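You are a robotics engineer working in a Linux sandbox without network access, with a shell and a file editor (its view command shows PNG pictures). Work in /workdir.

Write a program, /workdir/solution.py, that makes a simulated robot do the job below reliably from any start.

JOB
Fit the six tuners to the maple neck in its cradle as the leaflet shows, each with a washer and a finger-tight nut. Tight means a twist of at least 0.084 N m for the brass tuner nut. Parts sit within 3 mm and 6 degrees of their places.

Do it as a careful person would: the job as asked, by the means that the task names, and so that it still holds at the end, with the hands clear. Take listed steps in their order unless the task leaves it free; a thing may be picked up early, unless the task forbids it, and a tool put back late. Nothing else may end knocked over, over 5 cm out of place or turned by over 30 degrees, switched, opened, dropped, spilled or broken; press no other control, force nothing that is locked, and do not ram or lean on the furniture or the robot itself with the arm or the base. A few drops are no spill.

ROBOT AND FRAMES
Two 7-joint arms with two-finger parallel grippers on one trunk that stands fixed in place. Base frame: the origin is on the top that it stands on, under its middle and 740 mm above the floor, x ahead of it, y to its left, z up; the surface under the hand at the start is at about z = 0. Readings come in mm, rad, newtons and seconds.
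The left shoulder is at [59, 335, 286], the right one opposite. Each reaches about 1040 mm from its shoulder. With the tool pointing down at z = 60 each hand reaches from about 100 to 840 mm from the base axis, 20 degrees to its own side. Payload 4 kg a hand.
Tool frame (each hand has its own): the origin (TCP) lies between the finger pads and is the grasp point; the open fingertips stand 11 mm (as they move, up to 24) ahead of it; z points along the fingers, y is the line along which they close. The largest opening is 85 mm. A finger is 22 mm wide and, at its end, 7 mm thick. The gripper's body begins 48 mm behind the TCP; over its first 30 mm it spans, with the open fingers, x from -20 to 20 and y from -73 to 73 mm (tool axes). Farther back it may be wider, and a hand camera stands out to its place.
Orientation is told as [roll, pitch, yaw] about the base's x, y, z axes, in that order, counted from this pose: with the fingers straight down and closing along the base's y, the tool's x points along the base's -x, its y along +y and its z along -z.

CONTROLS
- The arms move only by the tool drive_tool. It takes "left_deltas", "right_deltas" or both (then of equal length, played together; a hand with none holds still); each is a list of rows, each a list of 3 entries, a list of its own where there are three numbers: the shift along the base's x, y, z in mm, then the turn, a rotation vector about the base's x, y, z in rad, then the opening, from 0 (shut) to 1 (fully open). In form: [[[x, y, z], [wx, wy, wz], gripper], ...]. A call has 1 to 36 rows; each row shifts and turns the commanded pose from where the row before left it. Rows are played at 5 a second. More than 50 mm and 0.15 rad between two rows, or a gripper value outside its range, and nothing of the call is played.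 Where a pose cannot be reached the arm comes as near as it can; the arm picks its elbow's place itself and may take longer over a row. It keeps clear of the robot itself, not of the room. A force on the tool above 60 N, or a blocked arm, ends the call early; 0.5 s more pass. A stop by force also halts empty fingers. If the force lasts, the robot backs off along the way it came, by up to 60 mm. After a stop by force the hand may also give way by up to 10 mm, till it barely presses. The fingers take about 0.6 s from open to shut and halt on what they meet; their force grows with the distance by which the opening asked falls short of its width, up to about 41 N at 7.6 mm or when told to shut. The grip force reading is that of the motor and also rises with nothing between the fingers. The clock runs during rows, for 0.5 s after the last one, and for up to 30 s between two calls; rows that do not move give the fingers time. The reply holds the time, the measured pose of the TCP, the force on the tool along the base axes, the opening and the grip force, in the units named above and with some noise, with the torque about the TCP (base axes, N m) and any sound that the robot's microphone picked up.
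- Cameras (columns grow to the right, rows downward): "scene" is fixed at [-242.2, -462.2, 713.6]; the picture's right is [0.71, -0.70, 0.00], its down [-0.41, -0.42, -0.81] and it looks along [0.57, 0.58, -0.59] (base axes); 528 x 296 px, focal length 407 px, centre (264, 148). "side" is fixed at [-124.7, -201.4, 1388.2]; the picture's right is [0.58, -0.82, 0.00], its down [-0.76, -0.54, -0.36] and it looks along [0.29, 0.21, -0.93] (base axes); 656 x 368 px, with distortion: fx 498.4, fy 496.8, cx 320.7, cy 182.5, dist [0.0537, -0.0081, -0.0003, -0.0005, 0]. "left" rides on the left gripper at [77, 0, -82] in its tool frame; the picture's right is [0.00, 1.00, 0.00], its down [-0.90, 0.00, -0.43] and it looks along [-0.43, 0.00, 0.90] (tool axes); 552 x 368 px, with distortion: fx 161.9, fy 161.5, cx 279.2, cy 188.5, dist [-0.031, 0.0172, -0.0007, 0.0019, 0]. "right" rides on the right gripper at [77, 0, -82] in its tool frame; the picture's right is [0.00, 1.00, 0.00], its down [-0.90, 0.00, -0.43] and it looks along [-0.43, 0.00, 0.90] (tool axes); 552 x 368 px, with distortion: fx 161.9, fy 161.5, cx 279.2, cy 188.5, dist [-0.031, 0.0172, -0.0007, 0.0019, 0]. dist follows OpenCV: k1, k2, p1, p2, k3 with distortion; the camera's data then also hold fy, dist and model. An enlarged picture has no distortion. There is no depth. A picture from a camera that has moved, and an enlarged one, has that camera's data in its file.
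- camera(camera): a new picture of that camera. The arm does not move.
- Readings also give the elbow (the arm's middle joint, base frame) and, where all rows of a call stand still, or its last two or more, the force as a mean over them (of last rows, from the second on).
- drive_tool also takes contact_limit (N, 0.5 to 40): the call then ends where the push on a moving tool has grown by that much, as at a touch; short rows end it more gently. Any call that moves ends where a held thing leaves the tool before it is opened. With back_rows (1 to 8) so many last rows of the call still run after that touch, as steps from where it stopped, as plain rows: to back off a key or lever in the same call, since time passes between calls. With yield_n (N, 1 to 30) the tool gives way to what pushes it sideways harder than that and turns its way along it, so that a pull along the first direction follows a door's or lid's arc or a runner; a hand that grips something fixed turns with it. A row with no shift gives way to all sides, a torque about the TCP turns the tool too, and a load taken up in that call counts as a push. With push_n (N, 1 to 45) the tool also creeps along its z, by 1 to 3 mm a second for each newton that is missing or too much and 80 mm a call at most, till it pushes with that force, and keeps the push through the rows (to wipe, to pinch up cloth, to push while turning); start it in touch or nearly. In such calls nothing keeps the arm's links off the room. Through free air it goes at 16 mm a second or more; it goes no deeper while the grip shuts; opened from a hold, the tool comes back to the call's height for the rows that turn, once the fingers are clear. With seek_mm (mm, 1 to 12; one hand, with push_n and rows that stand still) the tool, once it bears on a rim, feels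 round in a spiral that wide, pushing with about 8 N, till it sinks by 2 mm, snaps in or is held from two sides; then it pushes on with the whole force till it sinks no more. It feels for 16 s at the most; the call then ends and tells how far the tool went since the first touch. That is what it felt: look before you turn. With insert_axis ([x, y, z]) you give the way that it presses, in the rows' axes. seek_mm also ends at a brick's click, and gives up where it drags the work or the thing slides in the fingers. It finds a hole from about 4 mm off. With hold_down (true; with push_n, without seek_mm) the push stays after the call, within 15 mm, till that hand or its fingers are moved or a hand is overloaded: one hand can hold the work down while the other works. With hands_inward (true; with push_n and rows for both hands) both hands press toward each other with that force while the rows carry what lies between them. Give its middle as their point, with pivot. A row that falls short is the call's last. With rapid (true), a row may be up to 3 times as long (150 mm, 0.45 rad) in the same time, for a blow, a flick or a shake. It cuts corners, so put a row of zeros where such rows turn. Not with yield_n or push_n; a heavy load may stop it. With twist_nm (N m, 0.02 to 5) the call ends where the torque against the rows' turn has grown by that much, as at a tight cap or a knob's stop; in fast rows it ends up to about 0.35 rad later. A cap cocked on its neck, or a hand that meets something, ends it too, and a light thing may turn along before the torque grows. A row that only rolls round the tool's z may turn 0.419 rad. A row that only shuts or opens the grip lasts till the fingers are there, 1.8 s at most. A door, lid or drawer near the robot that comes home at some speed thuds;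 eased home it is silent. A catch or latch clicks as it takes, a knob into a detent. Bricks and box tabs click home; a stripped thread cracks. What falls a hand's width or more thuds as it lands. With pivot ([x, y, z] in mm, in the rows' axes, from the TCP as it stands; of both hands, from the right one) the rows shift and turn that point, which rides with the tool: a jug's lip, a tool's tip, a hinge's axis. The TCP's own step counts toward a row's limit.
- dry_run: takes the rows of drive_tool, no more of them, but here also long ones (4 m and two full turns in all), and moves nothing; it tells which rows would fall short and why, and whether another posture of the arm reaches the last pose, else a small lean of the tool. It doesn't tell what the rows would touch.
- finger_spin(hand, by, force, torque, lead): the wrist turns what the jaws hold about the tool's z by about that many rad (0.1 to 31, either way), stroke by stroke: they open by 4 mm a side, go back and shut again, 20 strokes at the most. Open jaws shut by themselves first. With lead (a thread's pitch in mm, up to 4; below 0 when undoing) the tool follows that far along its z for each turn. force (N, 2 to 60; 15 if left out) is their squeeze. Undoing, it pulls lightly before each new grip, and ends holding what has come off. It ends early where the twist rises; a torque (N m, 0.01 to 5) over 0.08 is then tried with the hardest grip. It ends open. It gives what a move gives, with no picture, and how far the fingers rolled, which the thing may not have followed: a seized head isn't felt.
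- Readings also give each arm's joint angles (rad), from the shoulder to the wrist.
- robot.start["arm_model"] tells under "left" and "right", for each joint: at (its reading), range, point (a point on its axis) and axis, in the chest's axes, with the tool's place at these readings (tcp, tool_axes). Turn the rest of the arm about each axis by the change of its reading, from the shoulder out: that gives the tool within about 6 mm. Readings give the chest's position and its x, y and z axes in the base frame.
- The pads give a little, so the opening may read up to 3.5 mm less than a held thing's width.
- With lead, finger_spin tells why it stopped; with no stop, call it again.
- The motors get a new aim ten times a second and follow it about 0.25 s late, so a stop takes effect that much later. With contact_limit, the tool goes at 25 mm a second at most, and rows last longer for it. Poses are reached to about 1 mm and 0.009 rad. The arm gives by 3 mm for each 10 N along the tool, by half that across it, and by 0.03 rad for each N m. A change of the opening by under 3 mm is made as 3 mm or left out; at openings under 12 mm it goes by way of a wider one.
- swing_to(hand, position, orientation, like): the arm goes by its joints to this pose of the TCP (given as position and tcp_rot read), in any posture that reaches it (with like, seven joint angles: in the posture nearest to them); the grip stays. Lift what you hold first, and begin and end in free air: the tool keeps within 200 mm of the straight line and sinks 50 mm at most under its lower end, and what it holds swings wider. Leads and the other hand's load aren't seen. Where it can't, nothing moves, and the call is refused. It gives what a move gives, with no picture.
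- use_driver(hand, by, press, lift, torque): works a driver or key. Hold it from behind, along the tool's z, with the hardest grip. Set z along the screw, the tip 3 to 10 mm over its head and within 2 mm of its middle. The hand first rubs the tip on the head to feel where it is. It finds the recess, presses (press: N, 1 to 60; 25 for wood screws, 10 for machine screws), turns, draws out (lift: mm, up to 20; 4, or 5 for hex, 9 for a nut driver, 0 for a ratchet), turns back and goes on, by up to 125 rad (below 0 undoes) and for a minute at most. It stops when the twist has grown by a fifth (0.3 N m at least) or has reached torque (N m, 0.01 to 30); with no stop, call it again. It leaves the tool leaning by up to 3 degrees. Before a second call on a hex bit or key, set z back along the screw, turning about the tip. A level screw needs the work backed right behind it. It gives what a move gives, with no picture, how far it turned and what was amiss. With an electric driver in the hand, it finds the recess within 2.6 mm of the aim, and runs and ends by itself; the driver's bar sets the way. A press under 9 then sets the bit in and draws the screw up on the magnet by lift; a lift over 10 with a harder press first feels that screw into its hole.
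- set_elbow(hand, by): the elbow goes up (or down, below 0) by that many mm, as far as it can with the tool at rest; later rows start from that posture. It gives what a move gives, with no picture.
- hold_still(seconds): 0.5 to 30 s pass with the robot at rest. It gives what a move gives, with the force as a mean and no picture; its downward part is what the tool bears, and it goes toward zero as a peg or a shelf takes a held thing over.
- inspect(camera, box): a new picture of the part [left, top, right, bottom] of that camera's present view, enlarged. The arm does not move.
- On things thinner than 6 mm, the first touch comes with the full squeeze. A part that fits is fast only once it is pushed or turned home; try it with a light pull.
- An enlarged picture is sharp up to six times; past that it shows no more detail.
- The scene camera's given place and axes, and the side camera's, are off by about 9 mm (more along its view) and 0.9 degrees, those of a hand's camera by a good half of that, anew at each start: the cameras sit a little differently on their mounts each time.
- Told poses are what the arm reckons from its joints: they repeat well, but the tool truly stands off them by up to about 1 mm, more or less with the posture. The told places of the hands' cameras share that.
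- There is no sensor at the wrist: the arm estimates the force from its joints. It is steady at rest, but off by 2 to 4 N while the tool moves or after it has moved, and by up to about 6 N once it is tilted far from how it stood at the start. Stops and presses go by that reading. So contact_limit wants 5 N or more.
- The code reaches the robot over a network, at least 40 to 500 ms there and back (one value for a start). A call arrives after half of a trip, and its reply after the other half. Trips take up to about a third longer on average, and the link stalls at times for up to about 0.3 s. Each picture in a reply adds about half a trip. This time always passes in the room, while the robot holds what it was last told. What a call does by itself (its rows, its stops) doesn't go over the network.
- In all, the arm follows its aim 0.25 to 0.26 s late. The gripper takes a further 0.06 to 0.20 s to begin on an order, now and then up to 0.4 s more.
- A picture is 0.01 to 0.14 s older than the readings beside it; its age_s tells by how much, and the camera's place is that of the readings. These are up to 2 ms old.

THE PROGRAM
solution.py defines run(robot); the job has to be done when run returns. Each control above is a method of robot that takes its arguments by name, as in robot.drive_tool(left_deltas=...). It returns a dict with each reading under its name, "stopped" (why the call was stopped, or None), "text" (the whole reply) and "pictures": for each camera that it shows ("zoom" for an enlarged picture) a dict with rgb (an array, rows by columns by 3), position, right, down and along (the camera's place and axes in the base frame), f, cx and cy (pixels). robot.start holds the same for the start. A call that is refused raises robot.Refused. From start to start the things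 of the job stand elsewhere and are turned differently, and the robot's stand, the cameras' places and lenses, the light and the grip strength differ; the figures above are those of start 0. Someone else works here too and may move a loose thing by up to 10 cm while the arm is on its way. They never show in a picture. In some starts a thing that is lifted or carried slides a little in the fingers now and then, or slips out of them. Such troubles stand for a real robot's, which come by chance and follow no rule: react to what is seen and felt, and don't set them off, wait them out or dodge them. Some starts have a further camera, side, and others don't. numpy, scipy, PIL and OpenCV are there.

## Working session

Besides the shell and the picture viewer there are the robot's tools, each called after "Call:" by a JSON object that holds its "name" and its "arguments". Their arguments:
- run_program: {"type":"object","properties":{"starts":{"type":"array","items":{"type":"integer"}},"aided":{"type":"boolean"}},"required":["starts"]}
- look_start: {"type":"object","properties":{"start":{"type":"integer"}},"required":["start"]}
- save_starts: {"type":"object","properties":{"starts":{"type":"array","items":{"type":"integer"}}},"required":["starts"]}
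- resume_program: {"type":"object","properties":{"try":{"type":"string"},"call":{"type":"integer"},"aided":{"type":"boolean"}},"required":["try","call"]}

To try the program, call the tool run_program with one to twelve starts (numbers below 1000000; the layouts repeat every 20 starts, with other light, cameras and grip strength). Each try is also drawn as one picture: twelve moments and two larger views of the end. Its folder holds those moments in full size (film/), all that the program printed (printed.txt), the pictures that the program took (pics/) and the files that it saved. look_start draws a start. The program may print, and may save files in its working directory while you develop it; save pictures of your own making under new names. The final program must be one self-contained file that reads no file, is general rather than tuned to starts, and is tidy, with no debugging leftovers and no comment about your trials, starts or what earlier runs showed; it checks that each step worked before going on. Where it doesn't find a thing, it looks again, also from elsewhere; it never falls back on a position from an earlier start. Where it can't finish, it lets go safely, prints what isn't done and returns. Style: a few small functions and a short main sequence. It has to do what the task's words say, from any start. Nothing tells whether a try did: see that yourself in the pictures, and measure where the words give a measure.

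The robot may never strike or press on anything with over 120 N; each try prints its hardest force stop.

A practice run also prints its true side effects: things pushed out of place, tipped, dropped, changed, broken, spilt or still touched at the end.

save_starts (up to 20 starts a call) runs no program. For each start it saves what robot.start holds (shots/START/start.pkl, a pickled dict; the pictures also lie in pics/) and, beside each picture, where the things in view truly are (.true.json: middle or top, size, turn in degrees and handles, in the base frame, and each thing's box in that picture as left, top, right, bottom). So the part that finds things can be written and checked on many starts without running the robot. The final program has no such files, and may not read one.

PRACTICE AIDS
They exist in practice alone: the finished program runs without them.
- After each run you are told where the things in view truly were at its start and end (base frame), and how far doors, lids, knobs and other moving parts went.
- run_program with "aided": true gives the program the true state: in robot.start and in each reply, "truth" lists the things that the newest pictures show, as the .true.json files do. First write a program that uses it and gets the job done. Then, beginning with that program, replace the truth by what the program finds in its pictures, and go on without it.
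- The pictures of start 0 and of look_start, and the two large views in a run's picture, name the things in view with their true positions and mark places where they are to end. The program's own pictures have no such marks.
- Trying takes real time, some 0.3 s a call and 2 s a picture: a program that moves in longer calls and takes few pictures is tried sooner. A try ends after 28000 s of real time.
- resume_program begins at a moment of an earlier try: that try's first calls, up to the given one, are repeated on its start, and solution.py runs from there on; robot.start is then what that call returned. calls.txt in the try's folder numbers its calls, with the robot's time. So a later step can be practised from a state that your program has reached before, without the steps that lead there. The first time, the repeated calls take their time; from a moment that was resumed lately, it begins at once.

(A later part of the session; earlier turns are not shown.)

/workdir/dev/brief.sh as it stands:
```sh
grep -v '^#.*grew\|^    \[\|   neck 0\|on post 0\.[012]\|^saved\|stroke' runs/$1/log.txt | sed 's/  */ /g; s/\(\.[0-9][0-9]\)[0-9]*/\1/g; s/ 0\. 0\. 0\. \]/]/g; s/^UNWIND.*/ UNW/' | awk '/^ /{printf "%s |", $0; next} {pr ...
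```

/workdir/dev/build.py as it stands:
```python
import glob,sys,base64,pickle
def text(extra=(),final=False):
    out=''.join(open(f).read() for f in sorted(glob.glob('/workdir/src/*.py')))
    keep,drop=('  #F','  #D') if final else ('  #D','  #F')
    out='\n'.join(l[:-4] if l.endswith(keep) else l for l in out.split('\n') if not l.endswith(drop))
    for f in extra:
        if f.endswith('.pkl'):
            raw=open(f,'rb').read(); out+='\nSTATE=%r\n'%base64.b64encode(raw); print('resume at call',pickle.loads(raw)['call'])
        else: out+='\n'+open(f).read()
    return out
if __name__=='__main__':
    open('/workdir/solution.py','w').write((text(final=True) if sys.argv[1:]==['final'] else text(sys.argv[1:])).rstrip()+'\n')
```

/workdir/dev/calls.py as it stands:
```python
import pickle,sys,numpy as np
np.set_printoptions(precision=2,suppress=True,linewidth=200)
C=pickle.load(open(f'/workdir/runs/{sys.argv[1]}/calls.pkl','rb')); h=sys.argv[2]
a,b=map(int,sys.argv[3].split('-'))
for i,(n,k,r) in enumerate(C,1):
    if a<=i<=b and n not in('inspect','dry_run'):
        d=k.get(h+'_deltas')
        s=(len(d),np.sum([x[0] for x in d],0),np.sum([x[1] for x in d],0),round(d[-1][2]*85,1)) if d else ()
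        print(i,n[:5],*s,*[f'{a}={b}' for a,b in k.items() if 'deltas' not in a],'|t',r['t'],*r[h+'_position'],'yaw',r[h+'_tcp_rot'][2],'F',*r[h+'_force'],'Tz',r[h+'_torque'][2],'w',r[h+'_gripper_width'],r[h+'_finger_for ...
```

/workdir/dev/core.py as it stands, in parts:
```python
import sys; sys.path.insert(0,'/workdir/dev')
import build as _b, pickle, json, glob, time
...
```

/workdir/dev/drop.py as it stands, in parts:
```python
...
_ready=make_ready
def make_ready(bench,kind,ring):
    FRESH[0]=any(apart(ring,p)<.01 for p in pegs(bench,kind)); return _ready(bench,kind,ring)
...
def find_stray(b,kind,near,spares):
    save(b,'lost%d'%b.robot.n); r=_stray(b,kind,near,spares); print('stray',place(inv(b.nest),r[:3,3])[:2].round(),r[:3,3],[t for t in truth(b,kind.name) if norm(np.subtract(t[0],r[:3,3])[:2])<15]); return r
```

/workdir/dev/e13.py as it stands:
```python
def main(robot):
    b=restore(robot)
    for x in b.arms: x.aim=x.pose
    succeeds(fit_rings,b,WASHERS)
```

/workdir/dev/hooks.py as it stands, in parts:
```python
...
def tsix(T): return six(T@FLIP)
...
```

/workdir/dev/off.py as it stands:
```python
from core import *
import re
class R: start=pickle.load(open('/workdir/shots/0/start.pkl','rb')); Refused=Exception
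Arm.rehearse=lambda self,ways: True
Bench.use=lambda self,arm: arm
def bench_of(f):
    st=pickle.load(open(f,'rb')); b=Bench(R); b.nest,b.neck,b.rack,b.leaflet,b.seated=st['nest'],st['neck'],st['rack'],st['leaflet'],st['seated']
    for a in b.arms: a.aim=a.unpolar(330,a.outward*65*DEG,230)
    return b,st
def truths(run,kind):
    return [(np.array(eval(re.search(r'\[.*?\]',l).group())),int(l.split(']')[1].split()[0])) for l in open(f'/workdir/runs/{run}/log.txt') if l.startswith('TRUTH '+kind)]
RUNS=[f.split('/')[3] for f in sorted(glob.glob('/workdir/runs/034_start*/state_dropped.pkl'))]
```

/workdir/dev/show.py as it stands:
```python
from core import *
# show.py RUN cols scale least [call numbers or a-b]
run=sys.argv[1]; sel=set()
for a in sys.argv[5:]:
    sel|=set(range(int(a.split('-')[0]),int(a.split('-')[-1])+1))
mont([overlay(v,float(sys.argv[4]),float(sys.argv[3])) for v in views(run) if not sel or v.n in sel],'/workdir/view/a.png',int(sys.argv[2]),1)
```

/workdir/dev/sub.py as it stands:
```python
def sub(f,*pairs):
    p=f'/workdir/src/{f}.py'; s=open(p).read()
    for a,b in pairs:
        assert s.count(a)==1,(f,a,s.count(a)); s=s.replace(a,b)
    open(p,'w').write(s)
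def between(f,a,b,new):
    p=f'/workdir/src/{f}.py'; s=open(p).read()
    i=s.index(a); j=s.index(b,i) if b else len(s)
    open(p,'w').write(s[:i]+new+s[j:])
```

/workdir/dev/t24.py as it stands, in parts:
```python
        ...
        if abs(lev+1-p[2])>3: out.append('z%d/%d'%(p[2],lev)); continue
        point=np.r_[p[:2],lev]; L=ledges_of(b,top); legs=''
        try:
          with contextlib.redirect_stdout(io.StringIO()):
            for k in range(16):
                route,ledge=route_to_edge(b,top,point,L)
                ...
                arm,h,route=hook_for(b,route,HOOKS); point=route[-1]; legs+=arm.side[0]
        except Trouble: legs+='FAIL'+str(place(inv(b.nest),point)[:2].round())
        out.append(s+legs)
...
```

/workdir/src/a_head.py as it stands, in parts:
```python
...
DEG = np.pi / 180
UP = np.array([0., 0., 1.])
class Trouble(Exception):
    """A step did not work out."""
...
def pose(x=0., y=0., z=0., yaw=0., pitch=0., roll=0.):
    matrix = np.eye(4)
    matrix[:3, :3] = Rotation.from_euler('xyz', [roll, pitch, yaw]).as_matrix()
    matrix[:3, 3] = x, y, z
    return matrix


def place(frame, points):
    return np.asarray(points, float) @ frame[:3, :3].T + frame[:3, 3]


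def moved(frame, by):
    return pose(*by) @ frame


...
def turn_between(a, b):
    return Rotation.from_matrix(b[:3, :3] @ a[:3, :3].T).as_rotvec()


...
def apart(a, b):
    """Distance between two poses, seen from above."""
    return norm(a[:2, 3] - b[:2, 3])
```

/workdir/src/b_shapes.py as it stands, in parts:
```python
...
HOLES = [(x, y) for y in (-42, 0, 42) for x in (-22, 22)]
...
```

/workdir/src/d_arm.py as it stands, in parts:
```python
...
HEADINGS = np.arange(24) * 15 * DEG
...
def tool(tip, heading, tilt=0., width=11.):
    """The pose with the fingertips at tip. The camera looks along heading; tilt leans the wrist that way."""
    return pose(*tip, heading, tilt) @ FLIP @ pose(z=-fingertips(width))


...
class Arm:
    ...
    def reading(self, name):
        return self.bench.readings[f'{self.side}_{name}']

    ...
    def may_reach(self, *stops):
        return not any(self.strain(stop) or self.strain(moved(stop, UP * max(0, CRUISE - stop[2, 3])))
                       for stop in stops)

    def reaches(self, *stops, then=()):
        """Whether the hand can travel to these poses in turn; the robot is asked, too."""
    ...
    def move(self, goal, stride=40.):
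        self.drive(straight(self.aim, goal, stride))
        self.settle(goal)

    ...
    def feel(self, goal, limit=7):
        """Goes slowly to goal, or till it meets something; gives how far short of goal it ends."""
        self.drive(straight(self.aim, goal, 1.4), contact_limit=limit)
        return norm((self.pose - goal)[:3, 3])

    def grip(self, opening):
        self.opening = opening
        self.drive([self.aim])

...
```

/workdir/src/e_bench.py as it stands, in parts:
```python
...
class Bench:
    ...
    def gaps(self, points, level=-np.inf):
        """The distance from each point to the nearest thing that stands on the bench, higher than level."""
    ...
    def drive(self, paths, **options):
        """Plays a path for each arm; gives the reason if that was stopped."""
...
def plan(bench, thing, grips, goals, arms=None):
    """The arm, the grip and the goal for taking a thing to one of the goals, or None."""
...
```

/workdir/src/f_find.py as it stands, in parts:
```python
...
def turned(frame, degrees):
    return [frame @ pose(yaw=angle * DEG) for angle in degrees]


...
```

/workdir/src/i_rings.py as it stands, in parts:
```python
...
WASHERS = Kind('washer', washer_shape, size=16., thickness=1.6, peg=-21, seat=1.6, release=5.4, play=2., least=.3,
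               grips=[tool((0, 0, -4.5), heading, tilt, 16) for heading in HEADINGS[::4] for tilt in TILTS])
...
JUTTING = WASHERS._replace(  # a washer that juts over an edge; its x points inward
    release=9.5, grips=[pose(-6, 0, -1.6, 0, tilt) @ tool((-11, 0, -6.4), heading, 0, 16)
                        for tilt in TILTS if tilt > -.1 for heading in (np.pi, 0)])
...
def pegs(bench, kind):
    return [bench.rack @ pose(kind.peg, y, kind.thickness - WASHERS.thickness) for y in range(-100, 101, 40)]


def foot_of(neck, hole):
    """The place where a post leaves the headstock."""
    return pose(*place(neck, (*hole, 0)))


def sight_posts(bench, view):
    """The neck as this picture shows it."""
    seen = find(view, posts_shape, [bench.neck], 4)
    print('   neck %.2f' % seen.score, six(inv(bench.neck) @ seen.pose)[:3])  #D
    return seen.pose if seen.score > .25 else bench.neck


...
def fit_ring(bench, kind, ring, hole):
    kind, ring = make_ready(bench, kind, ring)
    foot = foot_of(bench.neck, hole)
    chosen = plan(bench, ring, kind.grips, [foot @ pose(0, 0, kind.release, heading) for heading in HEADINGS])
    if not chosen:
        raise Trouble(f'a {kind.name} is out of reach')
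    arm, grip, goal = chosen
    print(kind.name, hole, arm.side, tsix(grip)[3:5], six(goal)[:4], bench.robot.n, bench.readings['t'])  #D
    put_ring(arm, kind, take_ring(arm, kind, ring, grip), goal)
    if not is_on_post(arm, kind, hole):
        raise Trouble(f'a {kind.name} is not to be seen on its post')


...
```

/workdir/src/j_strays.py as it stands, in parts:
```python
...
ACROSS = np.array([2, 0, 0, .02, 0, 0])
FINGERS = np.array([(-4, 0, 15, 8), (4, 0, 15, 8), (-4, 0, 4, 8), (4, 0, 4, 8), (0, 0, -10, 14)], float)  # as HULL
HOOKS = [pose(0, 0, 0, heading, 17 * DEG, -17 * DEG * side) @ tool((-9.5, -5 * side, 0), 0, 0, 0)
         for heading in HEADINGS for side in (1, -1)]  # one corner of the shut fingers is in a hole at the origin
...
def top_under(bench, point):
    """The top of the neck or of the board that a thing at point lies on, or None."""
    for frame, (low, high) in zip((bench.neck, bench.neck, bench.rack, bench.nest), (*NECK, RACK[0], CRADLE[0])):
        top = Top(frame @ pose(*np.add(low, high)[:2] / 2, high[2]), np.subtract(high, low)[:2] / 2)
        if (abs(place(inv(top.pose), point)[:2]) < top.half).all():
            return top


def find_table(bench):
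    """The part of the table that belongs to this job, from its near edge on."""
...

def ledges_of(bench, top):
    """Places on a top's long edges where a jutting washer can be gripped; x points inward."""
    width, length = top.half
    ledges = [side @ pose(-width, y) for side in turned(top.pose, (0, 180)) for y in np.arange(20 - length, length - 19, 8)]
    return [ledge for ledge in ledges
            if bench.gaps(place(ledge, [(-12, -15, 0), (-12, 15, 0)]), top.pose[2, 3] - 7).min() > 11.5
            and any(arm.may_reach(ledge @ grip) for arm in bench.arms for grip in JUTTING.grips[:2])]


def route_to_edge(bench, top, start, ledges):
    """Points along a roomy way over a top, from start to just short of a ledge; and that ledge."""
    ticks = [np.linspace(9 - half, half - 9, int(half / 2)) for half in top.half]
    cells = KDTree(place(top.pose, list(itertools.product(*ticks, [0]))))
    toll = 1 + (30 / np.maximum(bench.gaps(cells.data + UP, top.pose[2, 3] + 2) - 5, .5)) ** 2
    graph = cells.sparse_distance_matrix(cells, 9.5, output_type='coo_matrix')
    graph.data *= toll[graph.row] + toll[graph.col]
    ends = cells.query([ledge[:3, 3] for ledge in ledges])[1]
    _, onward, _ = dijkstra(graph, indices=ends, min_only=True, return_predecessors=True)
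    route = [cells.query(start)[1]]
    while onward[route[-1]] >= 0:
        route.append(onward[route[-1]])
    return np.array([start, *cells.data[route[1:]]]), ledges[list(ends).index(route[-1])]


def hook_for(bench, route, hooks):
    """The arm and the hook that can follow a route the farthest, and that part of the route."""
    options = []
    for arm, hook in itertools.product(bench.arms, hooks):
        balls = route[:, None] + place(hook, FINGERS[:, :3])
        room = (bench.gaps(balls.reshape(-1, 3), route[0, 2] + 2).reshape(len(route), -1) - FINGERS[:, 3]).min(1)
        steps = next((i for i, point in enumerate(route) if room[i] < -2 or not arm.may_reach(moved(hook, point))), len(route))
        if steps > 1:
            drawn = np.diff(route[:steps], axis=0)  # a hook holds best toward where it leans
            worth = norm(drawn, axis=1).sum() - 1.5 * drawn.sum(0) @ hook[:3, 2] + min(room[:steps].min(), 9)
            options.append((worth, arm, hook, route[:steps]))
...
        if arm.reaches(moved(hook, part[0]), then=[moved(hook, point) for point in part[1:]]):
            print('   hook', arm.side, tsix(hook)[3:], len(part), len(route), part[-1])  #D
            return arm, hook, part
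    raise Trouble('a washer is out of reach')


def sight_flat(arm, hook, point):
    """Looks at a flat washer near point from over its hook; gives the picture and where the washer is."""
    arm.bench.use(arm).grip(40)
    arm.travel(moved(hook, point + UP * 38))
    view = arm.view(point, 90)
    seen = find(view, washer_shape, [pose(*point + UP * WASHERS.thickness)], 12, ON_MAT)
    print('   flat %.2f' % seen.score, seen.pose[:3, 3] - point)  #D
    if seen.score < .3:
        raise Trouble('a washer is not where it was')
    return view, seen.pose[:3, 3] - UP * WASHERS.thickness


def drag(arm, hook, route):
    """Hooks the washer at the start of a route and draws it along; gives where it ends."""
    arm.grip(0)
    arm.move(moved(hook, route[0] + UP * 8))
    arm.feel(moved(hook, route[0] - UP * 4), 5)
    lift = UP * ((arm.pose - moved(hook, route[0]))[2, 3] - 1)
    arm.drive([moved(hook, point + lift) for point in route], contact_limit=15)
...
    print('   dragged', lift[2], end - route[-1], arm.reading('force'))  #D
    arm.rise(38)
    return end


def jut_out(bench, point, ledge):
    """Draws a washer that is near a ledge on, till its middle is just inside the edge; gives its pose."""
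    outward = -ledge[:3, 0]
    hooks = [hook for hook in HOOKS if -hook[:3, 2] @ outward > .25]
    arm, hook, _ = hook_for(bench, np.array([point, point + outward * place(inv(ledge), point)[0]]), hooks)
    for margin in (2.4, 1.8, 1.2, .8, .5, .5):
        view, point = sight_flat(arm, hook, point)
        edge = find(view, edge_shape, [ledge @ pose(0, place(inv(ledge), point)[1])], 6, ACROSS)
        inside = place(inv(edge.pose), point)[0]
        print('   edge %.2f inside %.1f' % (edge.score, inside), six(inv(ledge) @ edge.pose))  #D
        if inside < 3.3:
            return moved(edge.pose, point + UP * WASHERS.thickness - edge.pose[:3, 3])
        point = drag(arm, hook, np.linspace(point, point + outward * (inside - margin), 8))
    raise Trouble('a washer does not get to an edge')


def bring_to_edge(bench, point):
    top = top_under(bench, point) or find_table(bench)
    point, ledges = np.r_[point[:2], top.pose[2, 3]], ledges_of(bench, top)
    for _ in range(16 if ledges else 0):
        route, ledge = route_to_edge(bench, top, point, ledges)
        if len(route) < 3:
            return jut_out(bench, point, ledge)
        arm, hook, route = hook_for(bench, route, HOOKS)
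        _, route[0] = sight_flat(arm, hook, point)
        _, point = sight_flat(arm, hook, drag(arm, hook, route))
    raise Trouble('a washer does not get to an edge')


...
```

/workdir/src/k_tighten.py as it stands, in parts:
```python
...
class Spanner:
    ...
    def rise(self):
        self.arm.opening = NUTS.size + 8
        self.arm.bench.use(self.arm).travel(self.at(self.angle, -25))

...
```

```bash
cd /workdir; cat > /tmp/p8.py <<'EOF'
import sys,os; sys.path.insert(0,'/workdir/dev')
from sub import *
between('j_strays',"FINGERS = ","HOOKS = ",'''FINGERS = np.array([(x, y, z) for x in (-11, -4, 4, 11) for y in (-6.7, 0, 6.7) for z in (23.7, 14, 4)]
                   + list(itertools.product((-9, 0, 9), (-14, 14), (4, -10))))  # points on the shut fingers
''')
between('j_strays',"def ledges_of(","def route_to_edge(",'''def ledges_of(bench, top, goals):
    """Places on a top's long edges from which a jutting washer can be taken to a goal; x points inward."""
    def works(ledge):
        return bench.gaps(place(ledge, [(-12, -15, 0), (-12, 15, 0)]), top.pose[2, 3] - 7).min() > 11.5 and any(
            arm.may_reach(ledge @ pose(0, -12) @ grip, ledge @ pose(0, 12) @ grip) for arm, grip in holds)

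    holds = [(arm, grip) for arm in bench.arms for grip in JUTTING.grips
             if any(arm.may_reach(goal @ grip) for goal in goals)]
    width, length = top.half
    along = np.arange(20 - length, length - 19, 8)
    return list(filter(works, (side @ pose(-width, y) for side in turned(top.pose, (0, 180)) for y in along)))


''')
between('j_strays',"def hook_for(","def sight_flat(",'''def hook_for(bench, route, hooks):
    """The arm and the hook that can follow a route the farthest, and that part of the route."""
    options = []
    for hook in hooks:
        points = route[:, None] + place(hook, FINGERS)
        room = bench.gaps(points.reshape(-1, 3), route[0, 2] + 2).reshape(len(route), -1).min(1)
        for arm in bench.arms:
            hitches = (i for i, point in enumerate(route) if room[i] < .5 or not arm.may_reach(moved(hook, point)))
            part = route[:next(hitches, None)]
            if len(part) > 1:
                drawn = np.diff(part, axis=0)  # a hook holds best toward where it leans
                worth = norm(drawn, axis=1).sum() - 1.5 * drawn.sum(0) @ hook[:3, 2]
                options.append((worth * min(room[:len(part)].min(), 4), arm, hook, part))
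    for _, arm, hook, part in sorted(options, key=lambda option: -option[0]):
        if arm.reaches(moved(hook, part[0]), then=[moved(hook, point) for point in part[1:]]):
            print('   hook', arm.side, tsix(hook)[3:], len(part), len(route), part[-1])  #D
            return arm, hook, part
    raise Trouble('a washer is out of reach')


''')
between('j_strays',"def drag(","def jut_out(",'''def drag(arm, hook, route):
    """Hooks the washer at the start of a route and draws it along; gives where it ends."""
    arm.grip(0)
    arm.move(moved(hook, route[0] + UP * 8))
    short = arm.feel(moved(hook, route[0] - UP * 4), 6)
    if short < 6:
        arm.drive([moved(hook, point + UP * (short - 5.2)) for point in route], contact_limit=15)
    end = np.r_[(arm.pose - hook)[:2, 3], route[0, 2]]
    print('   dragged %.1f' % short, end - route[-1], arm.reading('force'))  #D
    arm.rise(38)
    return end


''')
between('j_strays',"def bring_to_edge(",None,'''def bring_to_edge(bench, point, goals):
    top = top_under(bench, point) or find_table(bench)
    point, ledges, hooks = np.r_[point[:2], top.pose[2, 3]], ledges_of(bench, top, goals), HOOKS
    for _ in range(16 if ledges else 0):
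        route, ledge = route_to_edge(bench, top, point, ledges)
        if len(route) < 3:
            return jut_out(bench, point, ledge)
        arm, hook, route = hook_for(bench, route, hooks)
        _, route[0] = sight_flat(arm, hook, point)
        _, point = sight_flat(arm, hook, drag(arm, hook, route))
        stuck = norm(point - route[0]) < 3
        hooks = [other for other in hooks if norm(turn_between(other, hook)) > .3] if stuck else HOOKS
    raise Trouble('a washer does not get to an edge')


def make_ready(bench, kind, ring, foot):
    """Sees to it that a washer or a nut can be gripped and taken to a post; gives how, and its pose."""
    for peg in pegs(bench, kind):
        if apart(ring, peg) < 3:
            return kind, moved(ring, (peg - ring)[:3, 3])
    if kind is WASHERS:
        return JUTTING, bring_to_edge(bench, ring[:3, 3], over_post(JUTTING, foot))
    top = top_under(bench, ring[:3, 3])
    return kind, moved(ring, UP * ((top.pose[2, 3] if top else 0) + kind.thickness - ring[2, 3]))
''')
sub('i_rings',('''    kind, ring = make_ready(bench, kind, ring)
    foot = foot_of(bench.neck, hole)
    chosen = plan(bench, ring, kind.grips, [foot @ pose(0, 0, kind.release, heading) for heading in HEADINGS])
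''','''    foot = foot_of(bench.neck, hole)
    kind, ring = make_ready(bench, kind, ring, foot)
    chosen = plan(bench, ring, kind.grips, over_post(kind, foot))
'''),("def sight_posts(",'''def over_post(kind, foot):
    """The poses in which a washer or a nut may be let go."""
    return [foot @ pose(0, 0, kind.release, heading) for heading in HEADINGS]


def sight_posts('''))
s=open('/workdir/dev/drop.py').read().replace("def make_ready(bench,kind,ring):","def make_ready(bench,kind,ring,foot):").replace("_ready(bench,kind,ring)","_ready(bench,kind,ring,foot)")
open('/workdir/dev/drop.py','w').write(s)
s=open('/workdir/dev/t24.py').read().replace("ledges_of(b,top)","ledges_of(b,top,over_post(JUTTING,foot_of(b.neck,HOLES[len(out)%6])))").replace("            for k in range(16):","            if not L: raise Trouble\n            for k in range(16):").replace("legs+='FAIL'","legs+=('FAIL' if L else 'NOLEDGE')")
open('/workdir/dev/t24.py','w').write(s)
s=open('/workdir/dev/brief.sh').read().replace("'^#.*grew","'^#")
open('/workdir/dev/brief.sh','w').write(s)
EOF
python3 /tmp/p8.py; cd dev; time python3 t24.py 2>&1 | cut -c1-220; cd ..; python3 dev/build.py dev/hooks.py dev/drop.py runs/034_start8/state_rack.pkl dev/e13.py
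```

```text
0 edge 0.73 -122 0.2: 0l+l 39l+l 0ll+l 39rll+l 0ll+l 0FAIL[-58. -38.]
10 edge 0.79 -172 0.2: 11FAIL[  68. -118.] 0FAIL[ 54. -45.] 11rl+l z9/54 tilted 11ll+l
12 edge 0.78 -122 0.1: 39+l 0ll+l tilted z9/53 11l+l 0ll+l
14 edge 0.91 -173 0.0: z21/11 0ll+l 39+l 11+r 0l+l 11rr+r
15 edge 0.80 -72 -0.3: 0l+l 40rFAIL[-28.  26.] 0FAIL[55. 38.] 0ll+l 0l+l 11lr+r
16 edge 0.92 -173 -0.2: 0l+l 40l+l 11FAIL[  86. -189.] 0FAIL[  52. -175.] 40+l 0FAIL[  53. -160.]
18 edge 0.26 -122 -0.0: 40l+l 0rl+l 0l+l 40FAIL[-26.  34.] tilted 40FAIL[-20. -40.]
3 edge 0.83 -72 -0.1: 0l+l 39l+l 11r+l tilted 11l+l 53l+l
8 edge 0.81 -123 -0.2: 0ll+l 0rlr+l tilted 0ll+l 39FAIL[ 22. -41.] 0ll+l
9 edge 0.74 -123 0.1: 39+l 0FAIL[-61.  60.] 11+r 0rlr+l 0ll+l 0ll+l
resume at call 261
real	1m33.260s
user	1m27.635s
sys	0m2.978s
```

```bash
cd /workdir/dev; cat > t26.py <<'EOF'
from off import *
def hooks(p,r): return [pose(0,0,0,h,p*DEG,-r*DEG*s)@tool((-9.5,-5*s,0),0,0,0) for h in HEADINGS for s in (1,-1)]
V=[(17,17),(12,12),(25,12),(12,25),(35,12),(45,12),(12,40),(28,28)]
print(V)
for run,p in (('034_start16',(52,-175)),('034_start16',(53,-160)),('034_start16',(86,-189)),('034_start15',(-28,26)),('034_start10',(68,-118)),('034_start8',(51.5,-200)),('034_start8',(68,-191)),('034_start0',(51.5,-200)),('034_start14',(51.5,-200)),('034_start14',(51.5,-100)),('034_start12',(51.5,-280))):
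    b,st=bench_of(f'/workdir/runs/{run}/state_dropped.pkl'); P=place(b.nest,(*p,0)); top=top_under(b,P); P[2]=top.pose[2,3] if top else 0
    out=[]
    for v in V:
        r=[(b.gaps(P+place(h,FINGERS),P[2]+2).min(),any(a.may_reach(moved(h,P)) for a in b.arms)) for h in hooks(*v)]
        out.append('%.1f/%.1f'%(max(x for x,_ in r),max([x for x,ok in r if ok],default=-1)))
    print(run[9:],p,(inv(b.nest)@b.rack)[:2,3].round(),*out)
EOF
python3 t26.py
```

```text
[(17, 17), (12, 12), (25, 12), (12, 25), (35, 12), (45, 12), (12, 40), (28, 28)]
16 (52, -175) [ 113. -235.] 4.6/0.0 5.6/4.0 5.3/0.0 5.6/3.9 5.3/0.1 4.2/1.4 5.5/3.8 2.6/0.0
16 (53, -160) [ 113. -235.] 5.6/0.0 6.3/4.7 6.3/0.0 5.3/5.3 6.1/0.1 4.2/2.1 5.2/4.8 3.6/0.0
16 (86, -189) [ 113. -235.] 3.4/3.4 4.1/4.0 4.3/3.8 3.2/3.2 4.5/3.1 4.8/2.4 3.6/2.4 2.1/2.1
15 (-28, 26) [ 115. -301.] 3.6/3.4 5.3/4.0 4.7/4.7 4.6/3.4 6.1/4.3 7.6/3.8 5.1/3.0 3.3/2.9
10 (68, -118) [ 102. -224.] 3.3/3.3 4.4/3.8 4.1/4.1 4.3/4.3 4.2/4.2 4.3/4.3 3.7/3.7 1.7/1.7
8 (51.5, -200) [ 119. -267.] 4.2/3.3 5.1/3.7 4.8/0.0 5.1/3.4 4.9/0.0 4.2/1.0 5.1/3.3 2.1/0.0
8 (68, -191) [ 119. -267.] 6.8/6.8 6.8/6.8 6.6/6.6 6.8/5.1 6.4/4.9 7.4/2.5 5.5/5.3 6.5/6.5
0 (51.5, -200) [ 106. -271.] 4.0/0.9 4.8/1.1 4.8/0.0 1.0/1.0 4.8/0.0 4.2/0.9 0.4/0.1 2.1/0.0
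14 (51.5, -200) [ 115. -275.] 4.1/0.8 5.1/1.1 4.8/0.0 5.1/3.3 4.8/0.0 4.2/0.9 5.1/3.3 2.1/0.0
14 (51.5, -100) [ 115. -275.] 4.1/3.2 5.1/3.6 4.8/0.0 5.1/3.3 4.8/0.0 4.2/0.9 5.1/3.3 2.1/0.0
12 (51.5, -280) [ 122. -305.] 4.1/3.3 5.1/3.6 4.8/0.0 5.1/3.4 4.8/0.0 4.2/0.9 5.1/3.3 2.1/0.0
```

```bash
cd /workdir; cat > /tmp/p9.py <<'EOF'
import sys,os; sys.path.insert(0,'/workdir/dev')
from sub import *
between('j_strays',"HOOKS = ","def find_stray(",'''HOOKS = [pose(0, 0, 0, heading, 13 * DEG, roll * DEG) @ tool((-9.5, 5 * np.sign(roll), 0), 0, 0, 0)
         for heading in HEADINGS for roll in (13, -13, 25, -25)]  # a corner of the shut fingers is at the origin


''')
EOF
python3 /tmp/p9.py; cd dev; time python3 t24.py 2>&1 | cut -c1-220; cd ..; python3 dev/build.py dev/hooks.py dev/drop.py runs/034_start8/state_rack.pkl dev/e13.py
```

```text
0 edge 0.73 -122 0.2: 0l+l 39r+l 0l+l 39rrr+l 0l+l 0FAIL[-58. -38.]
10 edge 0.79 -172 0.2: 11FAIL[  68. -118.] 0FAIL[ 54. -45.] 11l+l z9/54 tilted 11ll+l
12 edge 0.78 -122 0.1: 39+l 0lr+l tilted z9/53 11l+r 0ll+l
14 edge 0.91 -173 0.0: z21/11 0ll+l 39+l 11+r 0l+l 11rr+r
15 edge 0.80 -72 -0.3: 0l+l 40lFAIL[-24.  22.] 0FAIL[55. 38.] 0ll+l 0l+l 11r+r
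16 edge 0.92 -173 -0.2: 0l+l 40l+l 11FAIL[  86. -189.] 0lll+l 40+l 0l+l
18 edge 0.26 -122 -0.0: 40l+l 0l+l 0l+l 40FAIL[-26.  34.] tilted 40FAIL[-20. -40.]
3 edge 0.83 -72 -0.1: 0l+l 39l+l 11l+l tilted 11l+l 53l+l
8 edge 0.81 -123 -0.2: 0l+l 0lr+l tilted 0ll+l 39FAIL[ 22. -41.] 0ll+l
9 edge 0.74 -123 0.1: 39+l 0FAIL[-61.  60.] 11+r 0rl+l 0l+l 0l+l
resume at call 261
real	1m55.725s
user	1m50.304s
sys	0m4.258s
```

Call:
{"name": "resume_program", "arguments": {"try": "034_start8", "call": 261, "aided": true}}

```text
start 8: the program ran to its end; ended at 2695 s after 758 calls; force stops 0; side effects: tn washer5 on the floor; picture: runs/038_start8/film.png
truly, at the start (base frame, mm): fretted maple neck middle [424.0, 68.0, 15.0], turned -90.0 degrees; bass side tuner middle [460.0, 490.0, 22.0], turned 12.0 degrees; tuner washer middle [305.0, 126.0, 21.0], turned -92.0 degrees; bass side tuner middle [188.0, 550.0, 22.0], turned 75.0 degrees; tuner washer middle [304.0, 86.0, 21.0], turned -92.0 degrees; bass side tuner middle [273.0, 521.0, 22.0], turned 19.0 degrees; tuner washer middle [303.0, 46.0, 21.0], turned -92.0 degrees; treble side tuner middle [326.0, 271.0, 22.0], turned -42.0 degrees; tuner washer middle [301.0, 6.0, 21.0], turned -92.0 degrees; treble side tuner middle [104.0, 197.0, 22.0], turned -146.0 degrees; tuner washer middle [300.0, -34.0, 21.0], turned -92.0 degrees; treble side tuner middle [229.0, 439.0, 22.0], turned -47.0 degrees; tuner washer middle [299.0, -74.0, 21.0], turned -92.0 degrees; brass tuner nut middle [347.0, 125.0, 23.0], turned -92.0 degrees; brass tuner nut middle [346.0, 85.0, 23.0], turned -92.0 degrees; brass tuner nut middle [345.0, 45.0, 23.0], turned -92.0 degrees
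truly, at the end (base frame, mm): fretted maple neck middle [206.0, 67.0, 40.0], turned -90.0 degrees; tuner washer middle [305.0, 126.0, 21.0], turned -92.0 degrees; tuner washer middle [304.0, 86.0, 21.0], turned -92.0 degrees; tuner washer middle [303.0, 46.0, 21.0], turned -92.0 degrees; treble side tuner middle [168.0, 251.0, 36.0], turned -91.0 degrees; tuner washer middle [301.0, 6.0, 21.0], turned -92.0 degrees; treble side tuner middle [168.0, 293.0, 36.0], turned -91.0 degrees; tuner washer middle [300.0, -34.0, 21.0], turned -92.0 degrees; treble side tuner middle [167.0, 335.0, 36.0], turned -90.0 degrees; tuner washer middle [-263.0, 1060.0, -733.0], turned 72.0 degrees; brass tuner nut middle [347.0, 125.0, 23.0], turned -92.0 degrees; brass tuner nut middle [346.0, 85.0, 23.0], turned -92.0 degrees; brass tuner nut middle [345.0, 45.0, 23.0], turned -92.0 degrees; brass tuner nut middle [343.0, 5.0, 23.0], turned -92.0 degrees; brass tuner nut middle [342.0, -35.0, 23.0], turned -92.0 degrees; brass tuner nut middle [341.0, -75.0, 23.0], turned -92.0 degrees
Setback: a washer is not where it was.
Setback: the fingers missed a washer.
Setback: the fingers missed a washer.
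Setback: the fingers missed a washer.
Setback: a washer is not where it was.
Setback: a part is lost.
real 829 calls 758
```

```bash
cd /workdir; sh dev/brief.sh 038_start8 1100 | head -24
```

```text
washer (-22, -42) right [180. -0.] [184.62 256.02 44.97 0. ] 5 617.7 pick 0.71 [-0.18 -2.36 0. 0.88] | width 16.0 [ 0.19 -0.68 -0.76] |
Setback: dropped on purpose at [ 61. -203. 92.]. UNW | hunt 0.89 [268. 80.26 2.44 -0.33 0. 0. ] 0.91 [267.23 80.41 3.71 49.65 0. 0. ] |
stray [ 62. -214.] [267.23 80.41 3.71] [([267.0, 81.0, 1.0], 0)] table 0.97 [-124.16 442.1 0. -0.25 0. 0. ] | hook left [120. 13. 13.] 122 129 [-59.52 583.12 0. ] | flat 0.83 [0.16 0.79 1.6 ] | dragged 3.9 [ 0.61 -1.06 0. ] [0.8, 0.3, -0.5] | flat 0.07 [1.75 9.06 1.6 ] |
Setback: a washer is not where it was. UNW | UNW | UNW | UNW | hunt 0.92 [264.43 152.81 1.92 49.72 0. 0. ] 0.88 [264.54 153.74 3.17 39.75 0. 0. ] |
stray [ 59. -141.] [264.54 153.74 3.17] [([265.0, 154.0, 1.0], 0)] table 0.98 [-122.13 501.9 0. -0.17 0. 0. ] | hook left [120. 13. 25.] 110 110 [-112.81 610.98 0. ] | flat 0.89 [1.26 0.11 1.6 ] | dragged 3.8 [1.77 1.19 0. ] [2.1, -0.4, 3.5] | flat 0.84 [ 1.63 -1.98 1.6 ] | hook left [-120. 13. 25.] 2 2 [-121.81 610.23 0. ] | flat 0.76 [-0.52 0.69 1.6 ] | edge 0.80 inside 13.1 [-1.22 -1.11 0. 0.08 0. 0. ] | dragged 3.4 [0.22 0.12 0. ] [2.2, -0.6, 2.2] | flat 0.80 [1.47 0.75 1.6 ] | edge 0.96 inside 4.5 [-1.66 1.16 0. 0.15 0. 0. ] | dragged 3.5 [0.96 0.44 0. ] [0.7, -0.1, 4.2] | flat 0.82 [1.1 0.01 1.6 ] | edge 0.95 inside 3.7 [-1.49 3.02 0. 0.03 0. 0. ] | dragged 3.8 [ 0.49 -0.32 0. ] [2.2, 0.1, 3.8] | flat 0.81 [0.21 0.59 1.6 ] | edge 0.94 inside 2.4 [-2.02 1.89 0. -0.06 0. 0. ] |
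washer (-22, -42) left [180. -21.] [184.62 256.02 49.07 -45. ] 247 1352.9 pick 0.67 [ 1.06 -0.06 0. 0.18] | width 0.0 [ 2.97 0.16 -1.01] |
Setback: the fingers missed a washer. UNW | hunt 0.92 [-108.01 614.46 5.07 19.77 0. 0. ] 0.92 [-107. 614.1 2.5 39.85 0. 0. ] |
stray [-315. 318.] [-107. 614.1 2.5] [([-106.0, 614.0, 1.0], 0)] table 0.96 [-124.66 442.1 0. -0.25 0. 0. ] | hook left [-120. 13. 25.] 2 2 [-123.9 614.17 0. ] | flat 0.81 [0.17 0.28 1.6 ] | edge 0.70 inside 16.3 [ 0.74 1.74 0. -0.36 0. 0. ] | dragged 3.6 [-0.67 -0.41 0. ] [1.8, 0.1, 3.0] | flat 0.86 [1.73 0.3 1.6 ] | edge 0.92 inside 3.6 [0.58 3.73 0. 0.19 0. 0. ] | dragged 3.4 [0.7 0.6 0. ] [1.2, 0.3, 3.3] | flat 0.82 [0.89 0.55 1.6 ] | edge 0.95 inside 3.5 [0.5 5.58 0. 0.04 0. 0. ] | dragged 3.5 [1.28 0.44 0. ] [1.3, -0.2, 4.0] | flat 0.83 [ 0.08 -0.04 1.6 ] | edge 0.94 inside 2.7 [0.38 5.99 0. 0.22 0. 0. ] |
washer (-22, -42) left [180. -21.] [184.62 256.02 49.07 -45. ] 322 1474.5 pick 0.68 [ 0.85 -0.96 0. 0.18] | width 0.0 [ 2.66 0.42 -1.32] |
Setback: the fingers missed a washer. hunt 0.94 [-81.37 614.14 2.62 39.92 0. 0. ] 0.92 [-80.65 614.13 2.64 39.4 0. 0. ] |
stray [-289. 318.] [-80.65 614.13 2.64] [([-80.0, 615.0, 1.0], 0)] table 0.96 [-124.83 453.8 0. -0.33 0. 0. ] | hook left [120. 13. -25.] 9 9 [-114.94 610.95 0. ] | flat 0.80 [ 0.47 -0.83 1.6 ] | dragged 3.8 [-0.27 -0.89 0. ] [0.7, 0.1, 2.7] | flat 0.81 [2.15 0.71 1.6 ] | hook left [-120. 13. 25.] 2 2 [-123.94 610.84 0. ] | UNW | flat 0.86 [0.09 0.5 1.6 ] | edge 0.73 inside 10.2 [0.77 5.62 0. 0.13 0. 0. ] | dragged 3.2 [-0.16 0.42 0. ] [1.0, -0.9, 2.6] | flat 0.83 [ 1.5 -0.2 1.6] | edge 0.96 inside 4.0 [0.48 1.64 0. 0.18 0. 0. ] | dragged 3.5 [ 1.84 -0.51 0. ] [2.4, 0.5, 3.4] | flat 0.82 [0.45 0.69 1.6 ] | edge 0.89 inside 4.0 [0.52 1.83 0. 0.31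 0. 0. ] | dragged 3.5 [0.39 0.99 0. ] [2.3, -0.3, 3.7] | flat 0.78 [0.55 0.54 1.6 ] | edge 0.94 inside 1.9 [0.79 2.67 0. 0.18 0. 0. ] |
washer (-22, -42) left [180. -21.] [184.62 256.02 49.07 -45. ] 406 1612.8 pick 0.65 [ 0.42 -0.78 0. -0.11] | width 0.0 [ 3.57 -0.38 -2.21] |
Setback: the fingers missed a washer. hunt 0.94 [-87.68 619.52 2.56 30.13 0. 0. ] 0.93 [-86.66 619.54 3.06 39.43 0. 0. ] |
stray [-295. 323.] [-86.66 619.54 3.06] [([-86.0, 619.0, 1.0], 0)] table 0.97 [-124.67 442.1 0. -0.24 0. 0. ] | hook left [120. 13. -25.] 8 8 [-114.94 618.85 0. ] | flat 0.81 [ 0.42 -1.01 1.6 ] | dragged 3.6 [1.73 0.71 0. ] [2.6, -0.5, 3.6] | flat 0.09 [-1.8 6.1 1.6] |
Setback: a washer is not where it was. UNW | hunt 0.66 [336.86 39.28 -2. 39.78 0. 0. ] | hunt 0.66 [333.88 -79.35 -1.72 29.9 0. 0. ] | UNW | UNW | UNW | hunt 0.63 [351.44 38.7 1.58 20.04 0. 0. ] | hunt 0.71 [338.48 39.23 -2.07 20.09 0. 0. ] | hunt 0.57 [348.58 -79.68 0.24 20.01 0. 0. ] | UNW | UNW | hunt 0.72 [334.34 -80.11 -3.19 19.31 0. 0. ] |
Setback: a part is lost.
```

```bash
cd /workdir; grep -n '^# ' runs/038_start8/log.txt | tr '\n' ' '; python3 dev/calls.py 038_start8 left 450-470 | cut -c1-170 | tail -14; cd dev; python3 show.py 038_start8 3 .9 0.2 408-412 452-470
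```

```text
6:# 12 634.8 34:# 72 796.5 92:# 254 1366.6 131:# 329 1487.8 170:# 413 1626.3 193:# 456 1692.9 254:# 755 2691.0 453 drive 1 [ 0.  0. 38.] [0. 0. 0.] 0.0 |t 1690.4 -117.9 612.9 61.1 yaw 2.094 F -0.6 0.4 -0.6 Tz -0.13 w 0.0 16.8 
454 drive 1 [0. 0. 0.] [0. 0. 0.] 40.0 |t 1691.8 -117.0 612.1 61.1 yaw 2.093 F -0.3 0.5 -0.1 Tz -0.13 w 40.0 0.0 
455 drive 1 [1.73 0.71 1.62] [0. 0. 0.] 40.0 |t 1692.9 -115.5 613.4 63.0 yaw 2.093 F -1.3 0.4 -0.9 Tz -0.14 w 40.0 0.0 
457 drive 1 [0. 0. 0.] [0. 0. 0.] 52.0 |t 1694.7 -115.5 613.4 62.9 yaw 2.093 F -1.3 0.4 -1.0 Tz -0.14 w 52.0 0.1 
458 drive 2 [ 0.    0.   48.85] [0. 0. 0.] 52.0 |t 1696.0 -116.0 613.4 112.1 yaw 2.094 F 0.6 0.5 -0.2 Tz -0.11 w 52.0 0.1 
459 drive |t 1697.1 -116.0 613.4 111.4 yaw 2.093 F 0.6 0.6 0.2 Tz -0.09 w 52.0 0.0 
460 drive 36 [ 216.42 -136.37    0.  ] [ 0.2   0.03 -2.17] 40.0 |t 1706.0 101.2 476.8 111.3 yaw -0.049 F 0.3 0.3 -0.1 Tz 0.15 w 40.0 0.1 
461 drive 36 [ 136.31 -117.11    0.  ] [-0.09 -0.19 -2.2 ] 40.0 |t 1714.0 236.3 359.8 112.1 yaw -2.26 F 0.4 0.1 -0.1 Tz 0.14 w 40.0 0.0 
462 drive 24 [ -46.38 -107.2     0.  ] [-0.11  0.09 -1.39] 40.0 |t 1719.8 190.3 252.0 112.0 yaw 2.618 F 1.1 -0.4 1.2 Tz 0.21 w 40.0 0.0 
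463 drive 1 [  0.     0.   -19.36] [0. 0. 0.] 40.0 |t 1720.8 190.0 251.8 92.4 yaw 2.62 F -1.0 -0.3 0.7 Tz 0.18 w 40.0 0.0 
465 drive 3 [41.16  1.38 19.36] [-0.07 -0.12  0.  ] 40.0 |t 1722.8 231.9 254.3 111.8 yaw 2.616 F -0.9 0.0 -0.2 Tz 0.11 w 40.0 0.0 
466 drive 1 [  0.     0.   -18.67] [0. 0. 0.] 40.0 |t 1723.9 232.3 254.0 92.6 yaw 2.616 F 0.2 -0.3 0.4 Tz 0.09 w 40.0 0.2 
468 drive 5 [-38.34  41.7   18.67] [0.09 0.21 0.26] 40.0 |t 1726.3 193.6 295.3 112.2 yaw 2.876 F 0.4 -2.1 0.3 Tz -0.06 w 40.0 0.2 
469 drive 1 [  0.     0.   -20.03] [0. 0. 0.] 40.0 |t 1727.4 193.3 295.6 92.0 yaw 2.875 F 1.0 -0.5 1.6 Tz 0.13 w 40.0 0.0 
```

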